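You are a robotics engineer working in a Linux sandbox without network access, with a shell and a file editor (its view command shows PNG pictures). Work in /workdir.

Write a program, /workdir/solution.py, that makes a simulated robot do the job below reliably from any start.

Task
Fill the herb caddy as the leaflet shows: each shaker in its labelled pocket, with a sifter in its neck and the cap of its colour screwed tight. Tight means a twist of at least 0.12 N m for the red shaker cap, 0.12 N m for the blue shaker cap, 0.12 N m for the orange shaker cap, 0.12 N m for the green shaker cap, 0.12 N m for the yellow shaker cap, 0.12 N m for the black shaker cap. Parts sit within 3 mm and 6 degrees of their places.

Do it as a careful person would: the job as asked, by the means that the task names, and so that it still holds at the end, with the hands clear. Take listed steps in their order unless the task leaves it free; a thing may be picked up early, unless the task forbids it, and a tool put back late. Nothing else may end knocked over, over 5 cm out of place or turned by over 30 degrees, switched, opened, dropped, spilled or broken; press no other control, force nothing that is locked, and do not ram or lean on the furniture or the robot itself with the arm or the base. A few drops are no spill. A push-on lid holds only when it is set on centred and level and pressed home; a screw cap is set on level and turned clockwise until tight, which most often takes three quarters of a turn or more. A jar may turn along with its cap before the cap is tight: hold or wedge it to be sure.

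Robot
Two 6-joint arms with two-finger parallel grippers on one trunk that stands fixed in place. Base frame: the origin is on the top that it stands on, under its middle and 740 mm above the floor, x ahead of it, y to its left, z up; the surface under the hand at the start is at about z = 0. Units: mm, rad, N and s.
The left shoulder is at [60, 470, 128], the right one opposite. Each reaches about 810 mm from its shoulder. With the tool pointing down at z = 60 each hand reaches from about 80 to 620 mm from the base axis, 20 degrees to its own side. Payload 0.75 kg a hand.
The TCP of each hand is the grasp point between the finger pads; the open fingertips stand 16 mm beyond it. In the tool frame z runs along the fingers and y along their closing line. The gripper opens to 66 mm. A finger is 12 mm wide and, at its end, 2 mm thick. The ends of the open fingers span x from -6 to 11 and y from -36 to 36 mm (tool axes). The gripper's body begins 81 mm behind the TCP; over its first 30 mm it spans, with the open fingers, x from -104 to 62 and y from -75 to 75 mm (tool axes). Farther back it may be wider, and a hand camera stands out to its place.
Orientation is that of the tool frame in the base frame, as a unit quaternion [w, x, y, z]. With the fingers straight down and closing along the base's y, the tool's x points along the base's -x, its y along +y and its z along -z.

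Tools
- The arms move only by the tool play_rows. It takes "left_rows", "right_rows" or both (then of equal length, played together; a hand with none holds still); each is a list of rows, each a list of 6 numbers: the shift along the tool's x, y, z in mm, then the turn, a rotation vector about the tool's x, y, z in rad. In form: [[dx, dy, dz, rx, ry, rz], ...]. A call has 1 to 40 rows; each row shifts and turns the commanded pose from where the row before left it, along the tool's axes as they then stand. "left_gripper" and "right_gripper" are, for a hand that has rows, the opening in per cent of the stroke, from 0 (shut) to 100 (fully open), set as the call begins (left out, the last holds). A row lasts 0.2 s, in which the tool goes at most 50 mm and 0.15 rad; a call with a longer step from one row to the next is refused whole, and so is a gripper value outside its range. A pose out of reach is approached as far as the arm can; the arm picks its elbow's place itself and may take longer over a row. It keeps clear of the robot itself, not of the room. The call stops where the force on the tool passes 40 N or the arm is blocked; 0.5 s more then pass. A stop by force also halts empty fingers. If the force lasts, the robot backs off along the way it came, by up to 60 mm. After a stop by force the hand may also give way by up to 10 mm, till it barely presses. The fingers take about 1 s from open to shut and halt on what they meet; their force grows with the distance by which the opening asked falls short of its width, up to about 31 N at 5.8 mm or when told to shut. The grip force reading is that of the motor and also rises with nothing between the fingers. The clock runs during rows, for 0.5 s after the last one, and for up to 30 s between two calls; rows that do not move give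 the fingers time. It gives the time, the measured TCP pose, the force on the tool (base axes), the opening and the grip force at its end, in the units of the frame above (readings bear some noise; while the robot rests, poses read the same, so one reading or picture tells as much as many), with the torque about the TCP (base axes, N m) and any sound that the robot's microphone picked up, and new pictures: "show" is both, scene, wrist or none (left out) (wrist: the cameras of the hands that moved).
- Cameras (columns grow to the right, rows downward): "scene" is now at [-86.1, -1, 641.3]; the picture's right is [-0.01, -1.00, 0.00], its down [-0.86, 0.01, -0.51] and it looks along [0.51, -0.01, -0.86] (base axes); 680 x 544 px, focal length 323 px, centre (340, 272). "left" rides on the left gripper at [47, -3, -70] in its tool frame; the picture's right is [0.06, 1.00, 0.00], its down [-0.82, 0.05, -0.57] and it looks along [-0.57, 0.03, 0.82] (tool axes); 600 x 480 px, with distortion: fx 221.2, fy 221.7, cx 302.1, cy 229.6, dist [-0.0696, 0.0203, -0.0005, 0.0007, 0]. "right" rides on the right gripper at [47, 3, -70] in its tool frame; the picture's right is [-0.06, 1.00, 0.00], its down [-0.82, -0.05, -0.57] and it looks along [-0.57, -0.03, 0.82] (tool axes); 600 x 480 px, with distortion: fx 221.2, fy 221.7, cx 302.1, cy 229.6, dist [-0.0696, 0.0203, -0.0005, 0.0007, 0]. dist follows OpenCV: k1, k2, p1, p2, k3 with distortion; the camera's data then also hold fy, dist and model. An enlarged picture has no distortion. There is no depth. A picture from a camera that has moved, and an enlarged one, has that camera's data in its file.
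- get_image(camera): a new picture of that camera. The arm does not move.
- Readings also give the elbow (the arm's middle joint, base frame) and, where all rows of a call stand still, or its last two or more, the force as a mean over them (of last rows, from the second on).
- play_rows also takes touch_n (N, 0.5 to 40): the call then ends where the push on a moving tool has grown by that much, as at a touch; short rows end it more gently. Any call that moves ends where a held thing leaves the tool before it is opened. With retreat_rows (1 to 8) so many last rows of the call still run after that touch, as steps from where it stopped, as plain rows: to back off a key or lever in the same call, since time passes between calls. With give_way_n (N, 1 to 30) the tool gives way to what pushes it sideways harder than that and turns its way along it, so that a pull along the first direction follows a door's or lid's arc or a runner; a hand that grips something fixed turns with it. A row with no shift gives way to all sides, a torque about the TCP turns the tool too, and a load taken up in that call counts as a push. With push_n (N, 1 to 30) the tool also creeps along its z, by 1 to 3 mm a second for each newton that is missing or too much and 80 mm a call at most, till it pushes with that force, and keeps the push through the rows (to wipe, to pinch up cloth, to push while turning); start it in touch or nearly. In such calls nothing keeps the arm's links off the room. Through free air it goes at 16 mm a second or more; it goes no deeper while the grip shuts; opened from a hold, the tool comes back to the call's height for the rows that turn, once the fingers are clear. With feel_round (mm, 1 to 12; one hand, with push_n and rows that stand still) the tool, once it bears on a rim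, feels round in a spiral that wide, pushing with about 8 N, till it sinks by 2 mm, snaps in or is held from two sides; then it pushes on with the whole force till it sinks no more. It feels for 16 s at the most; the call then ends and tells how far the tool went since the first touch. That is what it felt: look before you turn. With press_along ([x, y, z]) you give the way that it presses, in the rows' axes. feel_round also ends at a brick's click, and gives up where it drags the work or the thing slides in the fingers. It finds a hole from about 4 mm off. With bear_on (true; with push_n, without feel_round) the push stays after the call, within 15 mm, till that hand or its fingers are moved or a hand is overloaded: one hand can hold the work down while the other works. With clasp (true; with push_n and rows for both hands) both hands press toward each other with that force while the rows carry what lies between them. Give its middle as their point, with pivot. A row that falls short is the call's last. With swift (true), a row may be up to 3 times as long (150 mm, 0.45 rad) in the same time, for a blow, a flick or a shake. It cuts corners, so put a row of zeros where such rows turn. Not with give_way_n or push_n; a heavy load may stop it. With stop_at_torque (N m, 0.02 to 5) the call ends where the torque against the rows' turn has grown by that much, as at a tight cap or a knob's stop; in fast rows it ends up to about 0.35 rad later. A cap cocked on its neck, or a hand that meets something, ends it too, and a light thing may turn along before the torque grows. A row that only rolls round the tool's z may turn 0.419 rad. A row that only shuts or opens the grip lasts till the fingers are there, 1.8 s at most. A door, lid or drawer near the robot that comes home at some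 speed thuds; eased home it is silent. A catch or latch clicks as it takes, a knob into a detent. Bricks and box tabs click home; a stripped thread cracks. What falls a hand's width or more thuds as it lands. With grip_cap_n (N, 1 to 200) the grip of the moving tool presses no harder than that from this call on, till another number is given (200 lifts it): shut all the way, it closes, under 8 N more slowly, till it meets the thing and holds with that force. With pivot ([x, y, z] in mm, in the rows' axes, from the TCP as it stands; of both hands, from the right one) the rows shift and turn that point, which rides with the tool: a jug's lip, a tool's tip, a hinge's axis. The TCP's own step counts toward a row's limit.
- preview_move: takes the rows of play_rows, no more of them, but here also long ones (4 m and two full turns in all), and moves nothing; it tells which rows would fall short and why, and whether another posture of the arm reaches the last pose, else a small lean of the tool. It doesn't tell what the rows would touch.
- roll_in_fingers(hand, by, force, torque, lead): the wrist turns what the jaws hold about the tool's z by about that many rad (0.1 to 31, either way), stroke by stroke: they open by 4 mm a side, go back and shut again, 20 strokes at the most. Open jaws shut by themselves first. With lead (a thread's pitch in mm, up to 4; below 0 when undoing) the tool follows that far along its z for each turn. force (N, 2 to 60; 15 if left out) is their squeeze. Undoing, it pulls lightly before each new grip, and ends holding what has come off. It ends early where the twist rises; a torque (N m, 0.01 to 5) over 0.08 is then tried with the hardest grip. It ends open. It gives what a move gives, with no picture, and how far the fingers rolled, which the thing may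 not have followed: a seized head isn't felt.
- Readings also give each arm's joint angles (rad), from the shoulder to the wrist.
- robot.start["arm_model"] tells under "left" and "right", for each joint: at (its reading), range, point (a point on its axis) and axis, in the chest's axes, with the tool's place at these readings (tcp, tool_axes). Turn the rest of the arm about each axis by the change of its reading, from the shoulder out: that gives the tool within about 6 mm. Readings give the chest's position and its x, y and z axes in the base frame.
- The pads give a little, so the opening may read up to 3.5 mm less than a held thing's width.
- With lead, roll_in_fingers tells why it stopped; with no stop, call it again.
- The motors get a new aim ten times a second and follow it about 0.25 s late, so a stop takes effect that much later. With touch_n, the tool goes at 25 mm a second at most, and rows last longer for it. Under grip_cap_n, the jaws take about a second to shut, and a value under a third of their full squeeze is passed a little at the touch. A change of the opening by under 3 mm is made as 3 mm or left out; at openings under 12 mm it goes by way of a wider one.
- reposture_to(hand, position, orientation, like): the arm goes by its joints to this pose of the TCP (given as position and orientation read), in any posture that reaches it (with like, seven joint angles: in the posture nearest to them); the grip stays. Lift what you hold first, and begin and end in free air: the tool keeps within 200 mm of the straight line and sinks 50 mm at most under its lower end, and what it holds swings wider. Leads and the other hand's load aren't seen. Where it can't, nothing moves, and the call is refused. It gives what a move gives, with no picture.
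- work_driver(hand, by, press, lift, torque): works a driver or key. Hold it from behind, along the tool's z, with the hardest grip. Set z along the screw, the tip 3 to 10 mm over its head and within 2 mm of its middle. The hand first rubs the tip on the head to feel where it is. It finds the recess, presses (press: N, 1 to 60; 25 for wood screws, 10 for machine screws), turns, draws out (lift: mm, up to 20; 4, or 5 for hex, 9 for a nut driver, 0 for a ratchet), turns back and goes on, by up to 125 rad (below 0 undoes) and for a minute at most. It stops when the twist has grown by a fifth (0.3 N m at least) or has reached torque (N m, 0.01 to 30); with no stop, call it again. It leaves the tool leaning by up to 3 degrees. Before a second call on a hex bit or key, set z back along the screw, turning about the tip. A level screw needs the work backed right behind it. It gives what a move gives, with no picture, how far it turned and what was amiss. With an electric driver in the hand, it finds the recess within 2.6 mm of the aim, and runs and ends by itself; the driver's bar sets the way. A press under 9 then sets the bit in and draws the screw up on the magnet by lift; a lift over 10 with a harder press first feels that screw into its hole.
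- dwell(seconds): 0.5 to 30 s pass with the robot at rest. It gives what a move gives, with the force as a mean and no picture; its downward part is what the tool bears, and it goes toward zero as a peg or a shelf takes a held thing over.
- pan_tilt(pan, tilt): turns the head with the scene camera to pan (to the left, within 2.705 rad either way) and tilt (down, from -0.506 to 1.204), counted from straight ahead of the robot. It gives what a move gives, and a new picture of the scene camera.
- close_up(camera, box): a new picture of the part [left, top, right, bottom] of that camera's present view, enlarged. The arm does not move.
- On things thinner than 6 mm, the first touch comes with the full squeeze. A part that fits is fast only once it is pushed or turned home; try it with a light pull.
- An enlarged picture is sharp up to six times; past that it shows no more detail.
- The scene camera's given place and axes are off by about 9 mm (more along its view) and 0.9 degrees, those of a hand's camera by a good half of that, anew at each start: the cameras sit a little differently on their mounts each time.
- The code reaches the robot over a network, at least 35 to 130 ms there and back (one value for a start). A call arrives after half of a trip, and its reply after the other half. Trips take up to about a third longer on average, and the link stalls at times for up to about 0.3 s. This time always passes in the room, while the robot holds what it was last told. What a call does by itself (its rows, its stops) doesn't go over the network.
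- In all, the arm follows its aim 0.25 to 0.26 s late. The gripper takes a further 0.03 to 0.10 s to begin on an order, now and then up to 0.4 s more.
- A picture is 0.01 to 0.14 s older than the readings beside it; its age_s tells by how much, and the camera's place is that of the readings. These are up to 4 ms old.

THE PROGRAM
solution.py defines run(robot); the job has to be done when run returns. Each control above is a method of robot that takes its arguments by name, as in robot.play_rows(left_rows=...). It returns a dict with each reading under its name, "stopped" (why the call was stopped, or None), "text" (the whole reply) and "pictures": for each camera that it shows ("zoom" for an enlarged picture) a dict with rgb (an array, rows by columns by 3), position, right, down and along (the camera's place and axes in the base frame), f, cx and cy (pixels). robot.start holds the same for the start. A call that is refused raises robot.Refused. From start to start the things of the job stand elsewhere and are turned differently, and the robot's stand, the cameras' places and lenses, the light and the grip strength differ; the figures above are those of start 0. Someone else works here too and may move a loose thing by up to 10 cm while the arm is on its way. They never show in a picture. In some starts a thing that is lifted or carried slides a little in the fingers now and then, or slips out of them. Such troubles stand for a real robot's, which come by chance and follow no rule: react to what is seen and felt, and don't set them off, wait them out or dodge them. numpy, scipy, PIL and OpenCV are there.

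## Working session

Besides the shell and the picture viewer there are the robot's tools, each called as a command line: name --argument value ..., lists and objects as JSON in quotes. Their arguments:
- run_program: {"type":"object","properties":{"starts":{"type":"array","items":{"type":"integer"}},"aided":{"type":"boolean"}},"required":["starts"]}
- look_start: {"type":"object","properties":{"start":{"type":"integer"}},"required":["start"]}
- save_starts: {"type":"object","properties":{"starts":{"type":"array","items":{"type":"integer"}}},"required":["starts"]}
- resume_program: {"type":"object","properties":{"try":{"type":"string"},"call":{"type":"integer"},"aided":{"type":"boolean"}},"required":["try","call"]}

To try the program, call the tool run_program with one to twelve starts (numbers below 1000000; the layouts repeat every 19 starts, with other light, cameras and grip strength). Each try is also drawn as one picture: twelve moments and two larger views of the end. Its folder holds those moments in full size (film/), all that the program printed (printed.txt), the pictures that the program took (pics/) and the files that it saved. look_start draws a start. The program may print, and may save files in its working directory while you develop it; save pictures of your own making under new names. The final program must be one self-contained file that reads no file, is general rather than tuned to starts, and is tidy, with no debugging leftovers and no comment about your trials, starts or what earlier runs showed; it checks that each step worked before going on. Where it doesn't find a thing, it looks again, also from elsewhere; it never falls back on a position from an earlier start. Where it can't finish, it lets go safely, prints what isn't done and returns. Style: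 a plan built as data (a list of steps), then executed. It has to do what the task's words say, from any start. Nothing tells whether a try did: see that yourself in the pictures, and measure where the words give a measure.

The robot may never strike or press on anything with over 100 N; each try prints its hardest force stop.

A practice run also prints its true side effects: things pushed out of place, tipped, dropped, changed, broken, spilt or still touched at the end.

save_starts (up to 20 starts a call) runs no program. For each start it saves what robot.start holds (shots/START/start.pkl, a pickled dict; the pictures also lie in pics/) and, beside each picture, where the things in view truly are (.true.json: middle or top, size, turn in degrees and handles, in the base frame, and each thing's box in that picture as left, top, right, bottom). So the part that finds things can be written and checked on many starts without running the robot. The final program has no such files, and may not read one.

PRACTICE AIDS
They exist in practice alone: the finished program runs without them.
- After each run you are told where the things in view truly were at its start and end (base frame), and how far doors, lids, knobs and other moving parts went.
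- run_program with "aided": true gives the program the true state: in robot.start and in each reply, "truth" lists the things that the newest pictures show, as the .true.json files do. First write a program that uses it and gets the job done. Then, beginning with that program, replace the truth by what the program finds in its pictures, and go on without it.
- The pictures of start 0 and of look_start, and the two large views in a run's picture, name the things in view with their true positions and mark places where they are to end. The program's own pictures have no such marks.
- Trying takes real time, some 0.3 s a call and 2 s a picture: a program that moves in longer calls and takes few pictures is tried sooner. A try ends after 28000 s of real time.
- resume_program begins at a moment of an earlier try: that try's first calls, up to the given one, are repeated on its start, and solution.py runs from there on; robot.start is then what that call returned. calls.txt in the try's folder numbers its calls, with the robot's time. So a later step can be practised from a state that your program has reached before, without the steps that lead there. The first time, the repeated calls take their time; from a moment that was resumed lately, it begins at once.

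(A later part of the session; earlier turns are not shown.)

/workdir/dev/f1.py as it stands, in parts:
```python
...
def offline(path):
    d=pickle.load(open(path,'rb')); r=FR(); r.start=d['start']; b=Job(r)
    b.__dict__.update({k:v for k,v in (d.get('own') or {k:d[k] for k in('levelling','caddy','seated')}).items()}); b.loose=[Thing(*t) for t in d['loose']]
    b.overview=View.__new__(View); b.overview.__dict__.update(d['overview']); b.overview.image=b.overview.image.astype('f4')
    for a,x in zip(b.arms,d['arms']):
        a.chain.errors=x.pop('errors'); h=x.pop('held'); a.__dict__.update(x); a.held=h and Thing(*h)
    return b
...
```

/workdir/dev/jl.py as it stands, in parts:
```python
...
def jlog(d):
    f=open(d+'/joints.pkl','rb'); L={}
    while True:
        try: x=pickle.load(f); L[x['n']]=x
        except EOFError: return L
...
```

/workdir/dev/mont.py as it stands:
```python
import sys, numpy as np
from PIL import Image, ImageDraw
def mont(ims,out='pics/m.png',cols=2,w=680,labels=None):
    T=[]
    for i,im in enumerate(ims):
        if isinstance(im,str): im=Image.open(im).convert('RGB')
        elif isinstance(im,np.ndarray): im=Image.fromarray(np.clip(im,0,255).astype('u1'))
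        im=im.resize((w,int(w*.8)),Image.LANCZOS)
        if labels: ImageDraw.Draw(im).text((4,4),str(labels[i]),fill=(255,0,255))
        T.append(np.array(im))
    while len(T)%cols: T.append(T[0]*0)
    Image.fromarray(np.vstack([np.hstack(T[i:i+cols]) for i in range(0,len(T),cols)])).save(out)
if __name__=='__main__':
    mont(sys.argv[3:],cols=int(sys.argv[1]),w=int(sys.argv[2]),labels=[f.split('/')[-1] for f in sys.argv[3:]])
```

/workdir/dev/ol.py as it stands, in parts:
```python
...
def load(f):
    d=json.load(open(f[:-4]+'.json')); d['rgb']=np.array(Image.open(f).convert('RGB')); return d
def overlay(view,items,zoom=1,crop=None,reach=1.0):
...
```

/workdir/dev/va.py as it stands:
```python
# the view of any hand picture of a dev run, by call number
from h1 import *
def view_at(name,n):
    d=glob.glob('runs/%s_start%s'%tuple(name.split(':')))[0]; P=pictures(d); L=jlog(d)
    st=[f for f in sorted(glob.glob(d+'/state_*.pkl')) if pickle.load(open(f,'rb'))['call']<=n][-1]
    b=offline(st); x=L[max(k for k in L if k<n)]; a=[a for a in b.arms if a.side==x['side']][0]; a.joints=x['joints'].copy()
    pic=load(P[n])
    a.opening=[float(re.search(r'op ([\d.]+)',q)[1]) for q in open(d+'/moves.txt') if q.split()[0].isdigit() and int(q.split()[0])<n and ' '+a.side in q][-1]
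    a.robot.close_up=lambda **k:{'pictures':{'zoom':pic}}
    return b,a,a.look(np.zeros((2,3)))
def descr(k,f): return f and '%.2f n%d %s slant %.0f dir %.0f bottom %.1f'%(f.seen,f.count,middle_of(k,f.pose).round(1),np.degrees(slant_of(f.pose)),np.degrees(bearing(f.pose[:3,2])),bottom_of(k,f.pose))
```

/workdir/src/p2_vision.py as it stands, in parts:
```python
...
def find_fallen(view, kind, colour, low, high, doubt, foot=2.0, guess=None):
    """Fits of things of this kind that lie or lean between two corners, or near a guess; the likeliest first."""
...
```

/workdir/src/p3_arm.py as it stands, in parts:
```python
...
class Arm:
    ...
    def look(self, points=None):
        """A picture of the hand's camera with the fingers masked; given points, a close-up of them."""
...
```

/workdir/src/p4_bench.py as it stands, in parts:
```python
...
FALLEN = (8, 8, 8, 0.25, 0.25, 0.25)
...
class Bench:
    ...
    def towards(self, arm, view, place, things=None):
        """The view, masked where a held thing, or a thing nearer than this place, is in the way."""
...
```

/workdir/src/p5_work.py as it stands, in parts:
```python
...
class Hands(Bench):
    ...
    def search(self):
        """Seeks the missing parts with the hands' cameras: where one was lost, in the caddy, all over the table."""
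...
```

View /workdir/pics/m.png

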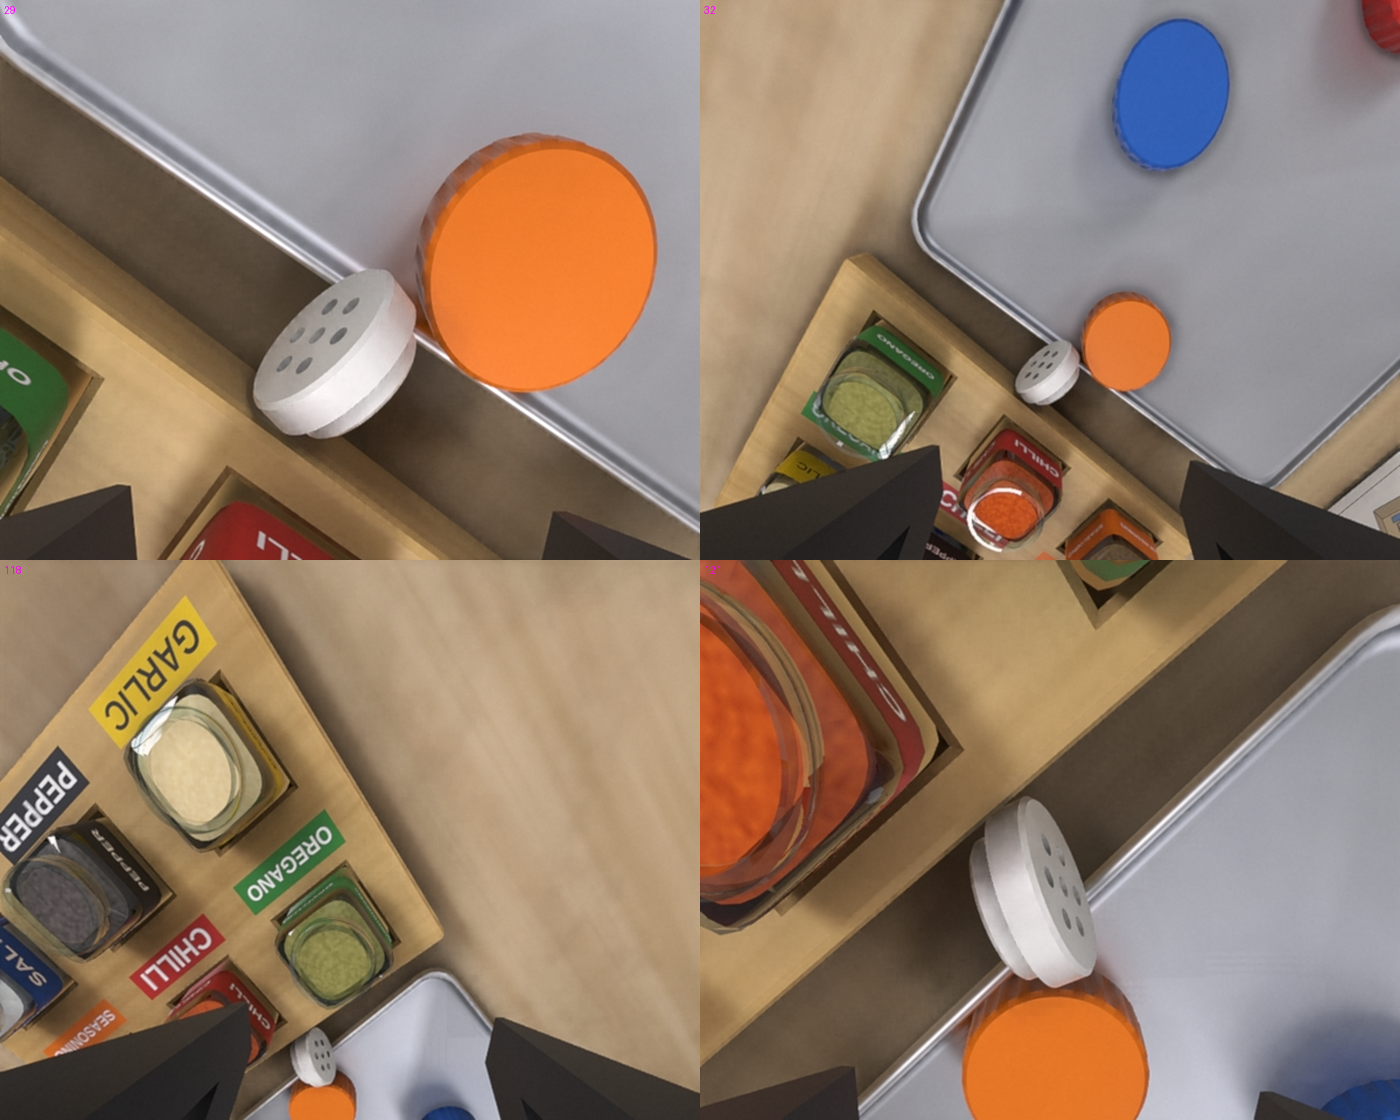

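```bash
cd /workdir && sed -n 1,330p src/p2_vision.py
```

```text
# ------------------------------------------------------------------ pictures

TABLE_RGB = np.array([200.0, 175.0, 135.0])
# hue, its tolerance, least saturation
TINTS = {"red": (0, 10, 0.42), "orange": (25, 7, 0.58), "yellow": (51, 7, 0.55),
         "green": (128, 26, 0.25), "blue": (218, 16, 0.42)}


def hsv_of(rgb):
    flat = np.ascontiguousarray(rgb, np.float32).reshape(1, -1, 3) / 255
    return np.moveaxis(cv2.cvtColor(flat, cv2.COLOR_RGB2HSV).reshape(np.shape(rgb)), -1, 0)


def likeness(kind, rgb):
    """How much each colour is of a kind, from 0 to 1."""
    if kind == "any":
        return np.ones(np.shape(rgb)[:-1])
    if kind.startswith("not "):
        return 1 - likeness(kind[4:], rgb)
    hue, saturation, value = hsv_of(rgb)

    def near(middle, tolerance):
        return ramp(-np.abs(wrapped(hue - middle, 360)), -1.6 * tolerance, -0.8 * tolerance)

    if kind == "black":
        return ramp(-value, -0.5, -0.4) * ramp(-saturation * value, -0.13, -0.09)
    if kind == "white":
        return ramp(-saturation, -0.25, -0.15) * ramp(value, 0.2, 0.3)
    if kind == "table":
        return np.maximum(likeness("wood", rgb), ramp(value, 0.86, 0.92) * ramp(-saturation, -0.3, -0.2))
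    if kind == "wood":
        return (near(38, 11) * ramp(saturation, 0.13, 0.2) * ramp(-saturation, -0.72, -0.62)
                * ramp(value, 0.25, 0.35))
    middle, tolerance, least = TINTS[kind]
    return near(middle, tolerance) * ramp(saturation, least - 0.05, least + 0.08) * ramp(value, 0.1, 0.16)


def meeting(inner, outer, within, beyond):
    """How well the colours on the two sides of an edge are of the kinds expected there.

    Three kinds are relative to the outer side: "dark", "bright", and "slate", which is darker or bluer.
    """
    if inner not in ("dark", "bright", "slate"):
        return likeness(inner, within) * likeness(outer, beyond)
    rise = np.log((beyond.mean(-1) + 8) / (within.mean(-1) + 8))
    if inner == "slate":
        warmth, outer_warmth = (np.log((rgb[..., 0] + 8) / (rgb[..., 2] + 8)) for rgb in (within, beyond))
        return ramp(rise + outer_warmth - warmth, 0.05, 0.3) * ramp(-warmth, -0.3, -0.15)
    return ramp(rise if inner == "dark" else -rise, 0.05, 0.3)


def balanced(rgb, gains=(1, 1, 1)):
    """A picture times its gains, in which overexposed wood and orange have their red back."""
    red, green, blue = np.moveaxis(np.asarray(rgb, np.float32) * np.asarray(gains, np.float32), -1, 0)
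    hue = np.where(blue > 0.55 * green, 40, np.where(green - blue < 0.72 * (red - blue), 27, 60))
    restored = np.maximum(red, blue + (green - blue) * 60 / hue).astype(np.float32)
    return np.stack([np.where(rgb[..., 0] >= 244, restored, red), green, blue], -1)


def balance_of(rgb):
    """The gains that give the wood in a picture its standard colour; None if little wood shows."""
    some = balanced(rgb[::4, ::4])
    hue, saturation, value = hsv_of(some)
    wood = (hue > 20) & (hue < 70) & (saturation > 0.1) & (saturation < 0.55) & (value > 0.3) & (some[..., 1] < 250)
    return TABLE_RGB / np.median(some[wood], 0) if wood.mean() > 0.06 else None


def camera_pose(picture):
    u, _, v = np.linalg.svd(np.array([picture["right"], picture["down"], picture["along"]], float).T)
    return pose(u @ v, picture["position"])


class View:
    """A colour-balanced picture, its camera's pose, and a mask of what is known to be in the way."""

    def __init__(self, picture, camera, gains):
        self.image = balanced(picture["rgb"], gains)
        glare = ramp(picture["rgb"].min(2, keepdims=True).astype(np.float32), 205, 240)
        self.image += glare * (self.image.max(2, keepdims=True) - self.image)
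        self.focal = np.array([picture["f"], picture.get("fy", picture["f"])], float)
        self.centre = np.array([picture["cx"], picture["cy"]], float) - 0.5
        self.distortion = picture.get("dist")
        self.camera = camera
        self.size = np.array(self.image.shape[1::-1])
        self.clear = np.ones(self.image.shape[:2], np.float32)
        self.maps = {}

    def pixels_of(self, local):
        """Pixels of points given in the camera's frame."""
        flat = local[..., :2] / np.maximum(local[..., 2:], 1.0)
        if self.distortion is not None:
            k1, k2, p1, p2, k3 = self.distortion
            x, y = np.moveaxis(np.clip(flat, -4, 4), -1, 0)
            r2 = np.minimum(x * x + y * y, 4.5)
            k = 1 + r2 * (k1 + r2 * (k2 + r2 * k3))
            flat = np.stack([x * k + 2 * p1 * x * y + p2 * (r2 + 2 * x * x),
                             y * k + p1 * (r2 + 2 * y * y) + 2 * p2 * x * y], -1)
        return np.clip(flat * self.focal + self.centre, -20000, 20000)

    def pixels(self, points):
        return self.pixels_of(carried(inverse(self.camera), points))

    def sample(self, pixels, image=None):
        image = self.image if image is None else image
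        flat = pixels.reshape(-1, 2).astype(np.float32)
        rows = np.vstack([flat, np.zeros((512 - len(flat) % 512, 2), np.float32)]).reshape(-1, 512, 2)
        values = cv2.remap(image, rows, None, cv2.INTER_LINEAR, borderMode=cv2.BORDER_CONSTANT)
        return values.reshape((-1,) + image.shape[2:])[:len(flat)].reshape(pixels.shape[:-1] + image.shape[2:])

    def share(self, kind, points):
        """How much the picture shows this kind of colour at each point."""
        if kind not in self.maps:
            self.maps[kind] = likeness(kind, cv2.GaussianBlur(self.image, (0, 0), 0.7)).astype(np.float32)
        pixels = self.pixels(points)
        return self.sample(pixels, self.maps[kind]) * self.sample(pixels, self.clear)

    def shows(self, points):
        return self.sample(self.pixels(points), self.clear) > 0.99

    def without(self, bodies):
        """The same view with convex bodies, each given by points, masked."""
        view = copy.copy(self)
        view.clear = self.clear.copy()
        for points in bodies:
            local = carried(inverse(self.camera), points)
            if local[:, 2].min() > 3:
                hull = cv2.convexHull(np.round(self.pixels_of(local)).astype(np.int32))
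                cv2.fillConvexPoly(view.clear, hull, 0)
                cv2.polylines(view.clear, [hull], True, 0, 5)
        return view

    def box_round(self, points):
        """The part of the picture that holds these points, as close_up takes it."""
        pixels = self.pixels(points).reshape(-1, 2)
        low, high = np.clip(pixels.min(0), 0, self.size - 20), np.clip(pixels.max(0), 20, self.size)
        return [int(low[0]), int(low[1]), int(np.ceil(high[0])), int(np.ceil(high[1]))]


# ------------------------------------------------------------------ outlines

# Points on an edge, its direction there, a direction to its outer side, the colours on both sides,
# and how many pixels from the edge these are read at least.
Edge = namedtuple("Edge", "points along out inner outer margin", defaults=[1.5])


def circle(radius, z, count=40):
    out = heading(np.arange(count) * 2 * np.pi / count)
    return radius * out + z * UP, out


def rounded_square(half, corner, z):
    """Points round a square with round corners, and their outward normals."""
    straight = half - corner
    bend = heading(np.radians([15, 35, 55, 75]))
    side = np.array([[half, y, 0] for y in np.linspace(-straight, straight, 11)])
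    points = np.vstack([side, [straight, straight, 0] + corner * bend])
    out = np.vstack([np.tile([1.0, 0, 0], (len(side), 1)), bend])
    quarters = [turn(k * np.pi / 2 * UP).T for k in range(4)]
    return np.vstack([points @ q for q in quarters]) + z * UP, np.vstack([out @ q for q in quarters])


def facing(points, out, eye):
    """The cosine between a wall's normal and the way to the eye."""
    way = eye - points
    return np.sum(out * way, 1) / np.linalg.norm(way, axis=1)


def flanks(points, out, eye, heights, inner, outer):
    """The two upright edges along which a wall of this cross-section ends for the eye."""
    across = np.cross(UP, eye) / max(np.hypot(*eye[:2]), 1e-6)
    way = points[:, :2] - eye[:2]
    angle = np.arctan2(way @ across[:2], way @ -eye[:2] / max(np.hypot(*eye[:2]), 1e-6))
    if np.ptp(angle) > 2.2:
        return []
    ends = [angle.argmin(), angle.argmax()]
    return [Edge(at_height(points[i], 0) + np.outer(heights, UP), np.tile(UP, (len(heights), 1)),
                 np.tile(out[i], (len(heights), 1)), inner, outer) for i in ends]


def caddy_outline(eye, colour=None):
    edges = []
    for name, pocket in POCKETS.items():
        rim = ([(x, s * LABEL_HALF[1], 0, s) for s in (-1, 1) for x in np.linspace(-26, 26, 14)]
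               + [(s * LABEL_HALF[0], y, s, 0) for s in (-1, 1) for y in np.linspace(-6, 6, 6)])
        rim = np.array(rim, float)
        out = at_height(rim[:, 2:], 0)
        edges.append(Edge(at_height(rim[:, :2] + pocket + LABEL_SHIFT, CADDY_TOP),
                          np.cross(UP, out), out, name, "wood", 2.0))
    return edges


def shaker_outline(eye, colour):
    """The band's edges where it faces the eye, and the herbs: their top from above, their foot from the side."""
    side_on = eye[2] - HERB_TOP < 0.6 * np.hypot(*eye[:2])
    sides = ("slate" if side_on else "dark", "bright") if colour == "black" else (colour, "not " + colour)
    points, out = rounded_square(SHAKER_HALF, SHAKER_CORNER, 0)
    along = np.cross(UP, out)
    edges = flanks(points, out, eye, np.linspace(BAND[0] + 3, BAND[1] - 3, 8), *sides)
    for z, way in zip(BAND, (-UP, UP)):
        seen = facing(points + z * UP, out, eye) > 0.1
        edges.append(Edge(points[seen] + z * UP, along[seen], np.tile(way, (seen.sum(), 1)), *sides))
    if side_on:
        points = rounded_square(HERB_HALF, HERB_CORNER, HERB_FOOT)[0]
        seen = facing(points, out, eye) * np.sign(eye[2] - HERB_FOOT) > 0.1
        sides = sides if colour == "black" else ("any", "any")
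        return [*edges, *flanks(points, out, eye, np.linspace(HERB_FOOT + 3, BAND[0] - 3, 6), *sides),
                Edge(points[seen], along[seen], np.tile(-UP, (seen.sum(), 1)), *sides)]
    seen = np.abs(facing(points + BAND[1] * UP, out, eye) + 0.14) < 0.14
    edges.append(Edge(points[seen] + BAND[1] * UP, along[seen], out[seen], "dark", "bright"))
    points, out = rounded_square(HERB_HALF, HERB_CORNER, HERB_TOP)
    seen = facing(points, out, eye) > -0.25
    return edges + [Edge(points[seen], along[seen], out[seen], "bright", "dark")]


def ring(radius, z, count, seen, rise, inner, outer):
    """The part of a circle that `seen` picks by its points and normals; `rise` tips its outer side up."""
    points, out = circle(radius, z, count)
    picked = seen(points, out)
    return Edge(points[picked], np.cross(UP, out[picked]), out[picked] + rise * UP, inner, outer)


def rim_outline(eye, radius, top, bevel, inner, outer, count):
    """A disc's bevelled rim: its silhouette, and the bevel's lower edge where the wall faces the eye."""
    if eye[2] < top:
        return [ring(radius - bevel / 2, top - bevel / 4, count, lambda *wall: facing(*wall, eye) > 0.05, 1, inner, outer)]
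    rim, out = circle(radius, top - bevel, count)
    near = facing(rim, out, eye)
    rim += np.where(facing(rim, out + UP, eye)[:, None] < 0, bevel * (UP - out), 0)
    return [Edge(rim[seen], np.cross(UP, out[seen]), way[seen], inner, beyond)
            for seen, way, beyond in ((near < 0, out, outer), (near > 0.08, out - UP, "any"))]


def underside_outline(eye, radius, z, count, inner, outer):
    """The silhouette of a disc's lower edge."""
    side = np.sign(eye[2] - z)
    return ring(radius, z, count, lambda *wall: side * facing(*wall, eye) > 0.05, -1, inner, outer)


def mouth_outline(eye, radius, count):
    """The edge between a hollow's shadow and the bright rim round it, if the eye looks into it."""
    return ring(radius, 0, count, lambda points, out: points[:, 2] > eye[2], 0, "dark", "bright")


def sifter_outline(eye, colour=None):
    points, out = circle(HOLE_RADIUS, SIFTER_TOP - PLATE * (eye[2] < SIFTER_TOP), 10)
    points = (np.vstack([np.zeros(3), circle(HOLE_RING, 0, 6)[0]])[:, None] + points).reshape(-1, 3)
    out = np.tile(out, (7, 1))
    edges = rim_outline(eye, SIFTER_RADIUS, SIFTER_TOP, SIFTER_BEVEL, "white", "any", 32)
    if eye[2] - SIFTER_TOP > 0.4 * np.hypot(*eye[:2]):
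        return [Edge(points, np.cross(UP, out), out, "any", "white"), *edges]
    seen = apart(points + (eye - points) * points[:, 2:] / np.maximum(points[:, 2:] - eye[2], 1), np.zeros(2)) < PLUG_BORE - 1
    for radius, heights in ((SIFTER_RADIUS, np.linspace(7, 12.5, 5)), (PLUG_RADIUS, np.linspace(1.5, 5, 3))):
        edges += flanks(*circle(radius, 0, 72), eye, heights, "white", "any")
    return [Edge(points[seen], np.cross(UP, out[seen]), out[seen], "any", "white"), *edges,
            underside_outline(eye, SIFTER_RADIUS, PLUG_TOP, 32, "white", "any"),
            underside_outline(eye, PLUG_RADIUS, 0, 32, "white", "any"), mouth_outline(eye, PLUG_BORE, 32)]


def cap_outline(eye, colour):
    """A cap is glossy: at its foot any colour will do, and from close by a black one is merely dark."""
    sides = ("dark", "bright") if colour == "black" and np.linalg.norm(eye) < 125 else (colour, "not " + colour)
    return [*flanks(*circle(CAP_RADIUS, 0, 72), eye, np.linspace(3, CAP_TOP - 4, 6), *sides),
            underside_outline(eye, CAP_RADIUS, 0.9, 72, "any", "any" if sides[0] == "dark" else sides[1]), mouth_outline(eye, CAP_BORE, 48),
            *rim_outline(eye, CAP_RADIUS, CAP_TOP, CAP_BEVEL, *sides, 72)]


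Kind = namedtuple("Kind", "outline top width symmetry")
KINDS = {"caddy": Kind(caddy_outline, CADDY_TOP, 2 * CADDY_HALF[0], 2 * np.pi),
         "shaker": Kind(shaker_outline, SHAKER_TOP, 2 * SHAKER_HALF, np.pi / 2),
         "sifter": Kind(sifter_outline, SIFTER_TOP, 2 * SIFTER_RADIUS, np.pi / 3),
         "cap": Kind(cap_outline, CAP_TOP, 2 * CAP_RADIUS, None)}


def body_of(kind):
    """Points that span a thing, in its own frame."""
    if kind == "caddy":
        return np.vstack([at_height(grid([-1, 1], [-1, 1]).reshape(-1, 2) * CADDY_HALF, z) for z in (0, CADDY_TOP)])
    if kind == "shaker":
        return np.vstack([rounded_square(SHAKER_HALF, SHAKER_CORNER, z)[0] for z in (0, 64)]
                         + [circle(18, SHAKER_TOP, 16)[0]])
    if kind == "sifter":
        return np.vstack([circle(PLUG_RADIUS, 0, 24)[0]] + [circle(SIFTER_RADIUS, z, 24)[0] for z in (PLUG_TOP, SIFTER_TOP)])
    return np.vstack([circle(CAP_RADIUS, z, 24)[0] for z in (0, CAP_TOP)])


# ------------------------------------------------------------------ fitting an outline

# seen: the share of the edge points in view that were found; count: how many that is;
# firmness: the information that the picture gave on a nudge of the pose.
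Fit = namedtuple("Fit", "pose seen count firmness")


def trace(view, T, edge, reach):
    """Looks across an edge, `reach` mm to each side, for where its two colours meet."""
    points = carried(T, edge.points)
    here = view.pixels(points)
    along = view.pixels(points + 0.1 * edge.along @ T[:3, :3].T) - here
    normal = along[:, ::-1] * [1, -1] / (np.linalg.norm(along, axis=1, keepdims=True) + 1e-9)
    normal *= np.sign(np.sum(normal * (view.pixels(points + 0.1 * edge.out @ T[:3, :3].T) - here), 1))[:, None]
    scale = view.focal[0] / max(np.mean(carried(inverse(view.camera), points)[:, 2]), 20.0)
    span = max(reach * scale, 1.5)
    step = max(0.5, span / 24)
    side = int(np.ceil(max(edge.margin, 0.45 * scale) / step))
    half = int(np.ceil(span / step))
    offsets = step * np.arange(-half - side - 2, half + side + 3)
    across = here[:, None] + offsets[None, :, None] * normal[:, None]
    colours, clear = view.sample(across), view.sample(across, view.clear) > 0.99
    change = np.linalg.norm(np.gradient(colours, axis=1), axis=2)
    at = np.arange(side + 2, len(offsets) - side - 2)
    merit = (meeting(edge.inner, edge.outer, colours[:, at - side], colours[:, at + side])
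             * clear[:, at - side] * clear[:, at + side]
             * (change[:, at] >= change[:, at - 1]) * (change[:, at] >= change[:, at + 1]))
    jump = np.linalg.norm(colours[:, at + side] - colours[:, at - side], axis=2)
    score = merit * np.minimum(jump, 50) * (1 - 0.5 * (offsets[at] / (span + step)) ** 2)
    best, rows = score.argmax(1), np.arange(len(points))
    peak = at[best][:, None] + np.arange(-2, 3)
    weight = change[rows[:, None], peak] ** 2 + 1e-6
    offset = np.sum(weight * offsets[peak], 1) / weight.sum(1)
    found = (merit[rows, best] > 0.25) & (jump[rows, best] > (6 if edge.inner == "slate" else 10))
    middle = len(offsets) // 2
    visible = clear[:, middle - side] & clear[:, middle + side]
    return here + offset[:, None] * normal, normal, found, visible, np.full(len(points), scale)


def fit_outline(view, kind, colour, guess, doubt, reaches, frame=None):
    """Fits a thing's pose to its edges, looking for them ever nearer to where they are expected.

    doubt gives how far the pose may lie from the guess, as a nudge in a given frame or else in the thing's own.
    """
    own = np.eye(4) if frame is None else inverse(frame) @ guess
```

```bash
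cd /workdir && sed -n 330,640p src/p2_vision.py
```

```text
    own = np.eye(4) if frame is None else inverse(frame) @ guess
    scaled = np.block([[own[:3, :3], np.cross(own[:3, 3], own[:3, :3].T).T], [np.zeros((3, 3)), own[:3, :3]]])
    scaled /= np.asarray(doubt, float)[:, None]
    T, prior = guess, scaled.T @ scaled
    for reach in reaches:
        edges = KINDS[kind].outline(carried(inverse(T), view.camera[:3, 3]), colour)
        traces = [(edge.points,) + trace(view, T, edge, reach) for edge in edges if len(edge.points)]
        points, target, normal, found, visible, scale = (np.concatenate(part) for part in zip(*traces))
        if found.sum() < 8:
            return Fit(guess, 0.0, 0, np.zeros((6, 6)))

        def misses(at):
            return np.sum((target - view.pixels(carried(at, points))) * normal, 1)

        for _ in range(3):
            miss = misses(T)
            steps = np.diag([0.02] * 3 + [0.0004] * 3)
            slope = np.stack([(miss - misses(T @ nudge(step))) / step.sum() for step in steps], 1)
            noise = np.maximum(0.4, 0.12 * scale)
            spread = max(1.0, 1.2 * np.median(np.abs(miss / noise)[found]))
            weight = found / (1 + (miss / noise / spread / 2.5) ** 2) ** 2 / (noise * spread) ** 2
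            weight *= min(1.0, 40 / found.sum())
            firmness = slope.T @ (slope * weight[:, None])
            pull = prior @ nudge_of(inverse(guess) @ T)
            T = T @ nudge(np.linalg.solve(firmness + prior, slope.T @ (weight * miss) - pull))
    good = found & (np.abs(misses(T)) < np.maximum(0.9, 0.45 * scale))
    return Fit(T, good.sum() / max(visible.sum(), good.sum(), 1), int(good.sum()), firmness)


# ------------------------------------------------------------------ finding things

def peaks(score, places, least, spacing, most):
    """The indices of the best scores that lie at least `spacing` apart."""
    order = np.argsort(-score, axis=None)[:4000]
    order = order[score.ravel()[order] > least]
    flat, chosen = places.reshape(-1, places.shape[-1]), []
    while len(order) and len(chosen) < most:
        chosen.append(order[0])
        order = order[np.hypot(*(flat[order, :2] - flat[order[0], :2]).T) > spacing]
    return chosen


def spot_caddy(view, colour, low, high, foot):
    """Rough poses of the caddy: where labels of the right colours lie in bare wood."""
    cell, border = 2, 70
    places = grid(np.arange(low[0] - cell * border, high[0] + cell * border, cell),
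                  np.arange(low[1] - cell * border, high[1] + cell * border, cell))
    maps = {kind: cv2.blur(view.share(kind, at_height(places, foot + CADDY_TOP)), (3, 3)) for kind in (*POCKETS, "wood")}
    inner = places[border:-border, border:-border]

    def layer(kind, offset):
        i, j = border + np.round(offset / cell).astype(int)
        return maps[kind][i:i + inner.shape[0], j:j + inner.shape[1]]

    yaws = np.radians(np.arange(0, 360, 4))
    scores = []
    for yaw in yaws:
        rotation, score = turn(yaw * UP)[:2, :2], 0
        for name, pocket in POCKETS.items():
            for x in (-22, 0, 22):
                middle = pocket + LABEL_SHIFT + [x, 0]
                ink = sum(layer(name, rotation @ (middle + [0, y])) for y in (-5, 5))
                wood = np.minimum(*(layer("wood", rotation @ (middle + [0, y])) for y in (-11, 11)))
                score = score + ink * (0.2 + wood)
        scores.append(score)
    best, score = np.argmax(scores, 0), np.max(scores, 0)
    return [standing(at_height(inner.reshape(-1, 2)[i], foot), yaws[best.ravel()[i]])
            for i in peaks(score, inner, max(2.0, 0.6 * score.max()), 30, 3)]


def spot_shaker(view, colour, low, high, foot):
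    """Rough poses of a shaker: where its band shows on the faces that are turned to the camera."""
    places = at_height(grid(np.arange(low[0], high[0], 3), np.arange(low[1], high[1], 3)).reshape(-1, 2), foot)
    way = view.camera[:3, 3] - places
    front = places + SHAKER_HALF * heading(np.arctan2(way[:, 1], way[:, 0]))
    places = places[sum(view.share(colour, front + z * UP) for z in (BAND[0] + 4, BAND[1] - 4)) > 1]
    if not len(places):
        return []
    yaws = np.radians(np.arange(0, 90, 10))
    points, out = (part[::2] for part in rounded_square(SHAKER_HALF, SHAKER_CORNER, 0))
    herbs = 0.5 if colour == "black" else -1
    layers = ((BAND[0] - 4, herbs), (BAND[0] + 3, 1), (BAND[1] - 3, 1), (BAND[1] + 5, herbs))
    scores = []
    for yaw in yaws:
        wall, normal = (part @ turn(yaw * UP).T for part in (points, out))
        wall = places[:, None] + wall
        way = view.camera[:3, 3] - wall - np.mean(BAND) * UP
        slant = np.sum(way * normal, 2) / np.linalg.norm(way, axis=2)
        front, behind = ramp(slant, 0.05, 0.4), slant < 0.1
        band = sum(weight * view.share(colour, wall + z * UP) for z, weight in layers)
        beyond = 1 - view.share("not " + colour, wall + 4 * normal + BAND[1] * UP)
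        scores.append(np.sum(band * front, 1) / (front.sum(1) + 1) / (2 + max(2 * herbs, 0))
                      - np.sum(beyond * behind, 1) / (behind.sum(1) + 1))
    best, score = np.argmax(scores, 0), np.max(scores, 0)
    return [standing(places[i], yaws[best[i]] + twist) for i in peaks(score, places, 0.2, 6, 8) for twist in (0, np.pi / 4)]


def spot_sifter(view, colour, low, high, foot):
    """Rough poses of sifters: where the pattern of holes shows in white."""
    cell, half = 0.7, 17
    places = grid(np.arange(low[0] - 12, high[0] + 12, cell), np.arange(low[1] - 12, high[1] + 12, cell))
    points = at_height(places, foot + SIFTER_TOP)
    rgb = cv2.GaussianBlur(view.sample(view.pixels(points)), (0, 0), 0.6)
    plate = cv2.medianBlur(np.clip(0.8 * rgb, 0, 255).astype(np.uint8), 13)
    spots = np.minimum(np.linalg.norm(0.8 * rgb - plate, axis=2), 40).astype(np.float32)
    patch = grid(*[cell * np.arange(-half, half + 1)] * 2)
    yaws = np.radians(np.arange(0, 60, 7.5))
    scores = []
    for yaw in yaws:
        holes = np.vstack([np.zeros(3), HOLE_RING * heading(yaw + np.arange(6) * np.pi / 3)])[:, :2]
        pattern = 1 - ramp(np.linalg.norm(patch[:, :, None] - holes, axis=3).min(2), 1.3, 3.0)
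        scores.append(cv2.matchTemplate(spots, pattern.astype(np.float32), cv2.TM_CCOEFF_NORMED))
    inner = np.s_[half:-half, half:-half]
    white = cv2.blur(view.share("white", points), (2 * half, 2 * half))[inner]
    best, score = np.argmax(scores, 0), np.max(scores, 0) * ramp(white, 0.3, 0.55)
    return [standing(at_height(places[inner].reshape(-1, 2)[i], foot), yaws[best.ravel()[i]])
            for i in peaks(score, places[inner], 0.5, 25, 12)]


def spot_cap(view, colour, low, high, foot):
    """Rough poses of a cap: where a disc of its colour ends on the side away from the camera."""
    places = at_height(grid(np.arange(low[0], high[0], 2), np.arange(low[1], high[1], 2)).reshape(-1, 2), foot)
    places = places[view.share(colour, places + CAP_TOP * UP) > 0.5]
    if not len(places):
        return []
    disc = np.vstack([circle(18, CAP_TOP, 16)[0], circle(9, CAP_TOP, 6)[0]])
    away = places - view.camera[:3, 3]
    beyond = 26 * heading(np.arctan2(away[:, 1], away[:, 0])[:, None] + np.radians(np.arange(-100, 101, 20)))
    score = (view.share(colour, places[:, None] + disc).mean(1)
             - view.share(colour, places[:, None] + beyond + CAP_TOP * UP).mean(1))
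    return [standing(places[i]) for i in peaks(score, places, 0.5, 25, 4)]


SPOTTERS = {"caddy": spot_caddy, "shaker": spot_shaker, "sifter": spot_sifter, "cap": spot_cap}
LEAST_SEEN = {"caddy": 0.45, "shaker": 0.48, "sifter": 0.6, "cap": 0.45}
CLEARLY_SEEN = {"shaker": 0.62, "sifter": 0.85, "cap": 0.8}
# A thing that slants by more than this has fallen over.
LEANING = 0.45


def find(view, kind, colour, low, high, doubt, foot=2.0, guess=None):
    """Fits of the things of this kind that stand between two corners, the clearest first.

    A guess is tried as well, and gives the height and the tilt that the fits are drawn to.
    """
    reaches = (1.5, 1.2, 1, 0.8) if kind == "sifter" else (5, 4, 3, 2, 1.2, 0.8)
    roughs = [] if guess is not None and slant_of(guess) > LEANING else SPOTTERS[kind](view, colour, low, high, foot)
    if guess is not None:
        roughs = [guess] + [like(guess, rough, KINDS[kind].symmetry) for rough in roughs]
    fits = [fit_outline(view, kind, colour, rough, doubt, reaches) for rough in roughs]
    return sorted((fit for fit in fits if fit.seen >= LEAST_SEEN[kind] and fit.count >= 20), key=clarity, reverse=True)


def clarity(fit):
    return fit.seen * np.sqrt(fit.count)


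def backing(fit):
    return fit.seen * fit.count


def likelihood(fit):
    """A fit's backing, raised if the thing stands or lies flat."""
    return backing(fit) * (1.2 if abs(wrapped(slant_of(fit.pose), np.pi / 2)) < 0.16 else 1)


def like(guess, rough, symmetry):
    """The guess, moved to a rough place and turned to the nearest match of its heading."""
    twist = wrapped(yaw_of(rough) - yaw_of(guess), symmetry) if symmetry else 0.0
    return pose(guess[:3, :3] @ turn(twist * UP), at_height(rough[:3, 3], guess[2, 3]))


def find_near(view, kind, colour, guess, within, doubt):
    """The clearest fit of a thing that is thought to be within some mm of a pose, or None."""
    place = guess[:3, 3]
    fits = find(view, kind, colour, place[:2] - within, place[:2] + within, doubt, place[2], guess)
    return fits[0] if fits else None


# ------------------------------------------------------------------ things that have fallen over

SLANTS = {"shaker": (15, 30, 50, 70, 90, 110), "sifter": (25, 55, 90, 125, 155, 180), "cap": (25, 55, 90, 125, 155, 180)}


def middle_of(kind, T):
    return carried(T, KINDS[kind].top / 2 * UP)


def bottom_of(kind, T):
    return carried(T, body_of(kind))[:, 2].min()


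def resting(kind, rotation, place, floor):
    """The pose of a thing, so turned, with its middle over a place and its lowest point on a floor."""
    T = pose(rotation)
    return pose(rotation, at_height(place - middle_of(kind, T), floor - bottom_of(kind, T)))


def agreement(view, kind, colour, T, shifts):
    """How well the picture shows a thing's outline at this pose, for each of some shifts."""
    scores = []
    for edge in KINDS[kind].outline(carried(inverse(T), view.camera[:3, 3]), colour):
        within, beyond = (view.pixels(carried(T, edge.points + side * edge.out) + shifts[:, None]) for side in (-2, 2))
        if len(edge.points):
            within, beyond, clear = view.sample(within), view.sample(beyond), view.sample(within, view.clear)
            jump = ramp(np.linalg.norm(within - beyond, axis=2), 10, 40)
            scores.append(clear * jump * meeting(edge.inner, edge.outer, within, beyond))
    return np.hstack(scores).mean(1)


def level_shifts(within, step):
    return at_height(grid(*[np.arange(-within, within + 0.1, step)] * 2).reshape(-1, 2), 0)


def likeliest(view, kind, colour, roughs, shifts, count):
    """The rough poses that agree best with the picture, each at its best shift."""
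    scores = np.array([agreement(view, kind, colour, T, shifts) for T in roughs])
    return [shifted(roughs[k], shifts[scores[k].argmax()]) for k in np.argsort(-scores.max(1))[:count]]


def tipped(kind, T, angles):
    """A thing's pose, tipped about its middle to eight sides by each of these angles."""
    return [T @ about(KINDS[kind].top / 2 * UP, turn(angle * side))
            for angle in angles for side in heading(np.arange(8) * np.pi / 4)]


def find_tipped(view, kind, colour, guess, within, doubt):
    """As find_near; but where that is not clear, it tries shifts of the guess, then also tips a disc to each side."""
    best = find_near(view, kind, colour, guess, within, doubt)
    shifts, groups = level_shifts(within, min(within / 6, 2)), [([guess], doubt)]
    if kind != "shaker":
        groups.append((tipped(kind, guess, [0.17, 0.34, 0.51]), (3, 3, 3, 0.1, 0.1, 0.15)))
    for roughs, leeway in groups:
        if best is None or best.seen < CLEARLY_SEEN[kind]:
            fit = max((fit_outline(view, kind, colour, rough, leeway, (2.5, 2, 1.5, 1.2, 1, 0.8))
                       for rough in likeliest(view, kind, colour, roughs, shifts, 8)), key=backing)
            if fit.seen >= CLEARLY_SEEN[kind] and backing(fit) > (20 if best is None else 1.1 * backing(best)):
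                best = fit
    return best


def find_held(view, kind, colour, guess, tool, trust):
    """The fit of a thing that is centred between the pads, or None.

    It counts as having slid or swung there only if that fits `trust` times as well as the guess.
    """
    best = fit_outline(view, kind, colour, guess, (2, 1, 2, 0.015, 0.01, 0.1), (3, 2.5, 2, 1.5, 1.2, 1, 0.8), tool)
    swung = [about(tool[:3, 3], turn(pitch * tool[:3, 1])) @ guess for pitch in np.arange(-0.64, 0.65, 0.08)]
    slides = grid(np.arange(-10, 11, 2), np.arange(-10, 21, 2)).reshape(-1, 2) @ tool[:3, [0, 2]].T
    other = max((fit_outline(view, kind, colour, rough, (3, 1, 3, 0.015, 0.05, 0.1), (2, 1.5, 1.2, 1, 0.8), tool)
                 for rough in likeliest(view, kind, colour, swung, slides, 8)), key=backing)
    best = other if backing(other) > trust * backing(best) else best
    return best if best.seen >= LEAST_SEEN[kind] and best.count >= 20 else None


def right_way_round(view, T):
    """A lying shaker's pose, or that pose turned end for end: its herbs reach on from the band to its foot."""
    front = heading(bearing(carried(inverse(T), view.camera[:3, 3])))

    def colours(offsets):
        spots = grid(np.arange(-12, 13, 2), np.mean(BAND) + np.asarray(offsets)).reshape(-1, 2)
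        points = carried(T, 16 * front + spots[:, :1] * np.cross(UP, front) + spots[:, 1:] * UP)
        return np.log(view.sample(view.pixels(points)) + 10)

    def herb_share(side):
        change = colours(side * np.arange(26, 34)) - np.median(colours([-18, -16, 16, 18]), 0)
        return np.mean(ramp(-np.linalg.norm(3 * change - 2 * change.mean(1, keepdims=True), axis=1), -0.4, -0.1))

    return T if herb_share(-1) > herb_share(1) else T @ about(np.mean(BAND) * UP, turn([np.pi, 0, 0]))


def right_way_up(view, T):
    """A cap's pose, or that pose turned over: from above, its hollow is darker than the rim round it."""
    over = about(CAP_TOP / 2 * UP, turn([np.pi, 0, 0]))
    upright = T if T[2, 2] > 0 else T @ over
    rim, inside = (view.sample(view.pixels(carried(upright, circle(radius, CAP_TOP)[0]))).mean(-1) + 8
                   for radius in (CAP_BORE + 0.7, CAP_BORE - 2.5))
    return upright @ over if np.median(rim / inside) > 1.2 else upright


def find_fallen(view, kind, colour, low, high, doubt, foot=2.0, guess=None):
    """Fits of things of this kind that lie or lean between two corners, or near a guess; the likeliest first."""
    places = at_height(grid(np.arange(low[0], high[0], 3), np.arange(low[1], high[1], 3)), foot + KINDS[kind].top / 2)
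    blots = cv2.blur(view.share(colour or "white", places), (9, 9))
    if kind == "sifter":
        grey = np.log(view.sample(view.pixels(places)).mean(-1) + 10)
        blots *= ramp(cv2.blur(np.abs(cv2.Laplacian(grey, -1)), (7, 7)), 0.0, 0.4)
    groups = [] if guess is None else [[guess], tipped(kind, guess, [0.17])]
    for place in places.reshape(-1, 3)[peaks(blots, places, 0.3, 25, 8)]:
        for slant in np.radians(SLANTS[kind]):
            yaws = np.radians(np.arange(0, 360 if np.sin(slant) > 0.1 else 60, 15))
            spins = np.arange(4 if kind == "shaker" and slant < 1 else 1) * np.pi / 8
            groups.append([resting(kind, turn(yaw * UP) @ turn([0, slant, 0]) @ turn(spin * UP), place, foot)
                           for yaw in yaws for spin in spins])
    fits = []
    for roughs in groups:
        for rough in likeliest(view, kind, colour, roughs, level_shifts(15, 2.5), 3):
            T = fit_outline(view, kind, colour, rough, doubt, (3, 2.5, 2)).pose
            T = right_way_round(view, T) if kind == "shaker" and slant_of(T) > 0.9 else T
            fits.append(fit_outline(view, kind, colour, T, doubt, (2, 1.5, 1.2, 0.8)))
    return sorted((fit for fit in fits if fit.seen >= 0.58 and fit.count >= 40), key=likelihood, reverse=True)
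```

```bash
cd /workdir && cat dev/jl.py dev/fv.py | head -70
```

```text
from f1 import *
def jlog(d):
    f=open(d+'/joints.pkl','rb'); L={}
    while True:
        try: x=pickle.load(f); L[x['n']]=x
        except EOFError: return L
def ps(T): return '%s y%.1f t%.1f'%(T[:3,3],np.degrees(yaw_of(T)),np.degrees(tilt_of(T)))
if __name__=='__main__':
    d='runs/'+sys.argv[1]; L=jlog(d); b=offline(d+'/state_04.pkl')
    for n in range(int(sys.argv[2]),int(sys.argv[3])+1):
        if n in L:
            x=L[n]; a=[a for a in b.arms if a.side==x['side']][0]
            print(n,x['side'],ps(a.chain.true_pose(x['joints'])),'dq',1000*(x['joints']-x['before']).round(3),'aim-q',1000*(x['aim']-x['joints']).round(3),'F',x['F'])
from ol import *
def fit(f):
    d=pickle.load(open(f,'rb')); v=View.__new__(View); v.__dict__.update(d['view']); v.image=v.image.astype('f4'); v.clear=v.clear.astype('f4'); d['view']=v; return d
if __name__=='__main__':
    ims=[];lab=[]
    for f in sys.argv[1:]:
        d=fit(f if '/' in f else glob.glob('runs/%s_start%s/fit_%04d_*.pkl'%(*f.split(':')[:2],int(f.split(':')[2])))[0]); T=d['fit'][0] if d['fit'] else d['guess']
        ims.append(overlay(d['view'],[(d['kind'],d['colour'],T)])); lab.append(f+(' none' if not d['fit'] else ' %.2f'%d['fit'][1]))
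    mont(ims,cols=3 if len(ims)>4 else 2,w=600,labels=lab)
```

```bash
cd /workdir && cat > dev/vr.py <<'E'
# the view of a hand picture of a resumed dev run
from h1 import *
from va import descr
from ol import overlay
def view_res(name,base,n,state):
    d=glob.glob('runs/%s_start%s'%tuple(name.split(':')))[0]; L=jlog(d)
    fs=sorted(glob.glob(d+'/pics/*.png'),key=lambda f:int(f.split('/')[-1].split('_')[0]))
    cs=[int(l.split()[0]) for l in open(d+'/calls.txt') if 'close_up' in l or 'get_image' in l]
    P=dict(zip(cs[::-1],fs[::-1]))
    b=offline(state); x=L[max(k for k in L if k<n)]; a=[a for a in b.arms if a.side==x['side']][0]; a.joints=x['joints'].copy()
    pic=load(P[n+base])
    a.opening=[float(re.search(r'op ([\d.]+)',q)[1]) for q in open(d+'/moves.txt') if q.split()[0].isdigit() and int(q.split()[0])<n and ' '+a.side in q][-1]
    a.robot.close_up=lambda **k:{'pictures':{'zoom':pic}}
    return b,a,a.look(np.zeros((2,3)))
if __name__=='__main__':
    ims=[]
    for n in (29,121):
        b,a,v=view_res('049:143',485,n,'runs/046_start143/state_11.pkl')
        place=np.array([270,124,20.])
        v=b.towards(a,v,place)
        for floor in (2,8,14):
            F=find_fallen(v,'sifter',None,place[:2]-30,place[:2]+30,FALLEN,floor)
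            print(n,floor,[descr('sifter',f) for f in F[:3]])
            ims.append(overlay(v,[('sifter',None,F[0].pose)] if F else []))
    mont(ims,cols=3,w=600)
E
time python3 dev/vr.py
```

```text
29 2 ['0.66 n50 [269.7 123.3  24.5] slant 87 dir 156 bottom 6.7', '0.64 n49 [271.3 121.8  20.6] slant 89 dir 160 bottom 2.8', '0.58 n45 [265.7 126.6  34.4] slant 91 dir 162 bottom 16.5']
29 8 ['0.84 n65 [268.8 124.7  27.3] slant 80 dir 160 bottom 9.7', '0.67 n51 [270.7 122.8  23.4] slant 88 dir 161 bottom 5.6']
29 14 ['0.87 n68 [268.9 124.4  26.4] slant 80 dir 161 bottom 8.8', '0.71 n53 [269.4 123.7  26.3] slant 84 dir 158 bottom 8.6']
121 2 ['0.69 n54 [271.  126.1  22.2] slant 86 dir 164 bottom 4.4']
121 8 ['0.65 n49 [270.8 126.1  23.5] slant 86 dir 164 bottom 5.7']
121 14 ['0.72 n55 [272.2 126.3  18.6] slant 85 dir 161 bottom 0.9', '0.68 n53 [271.2 126.4  21.1] slant 86 dir 164 bottom 3.3']
real	0m12.824s
user	0m12.919s
sys	0m0.076s
```

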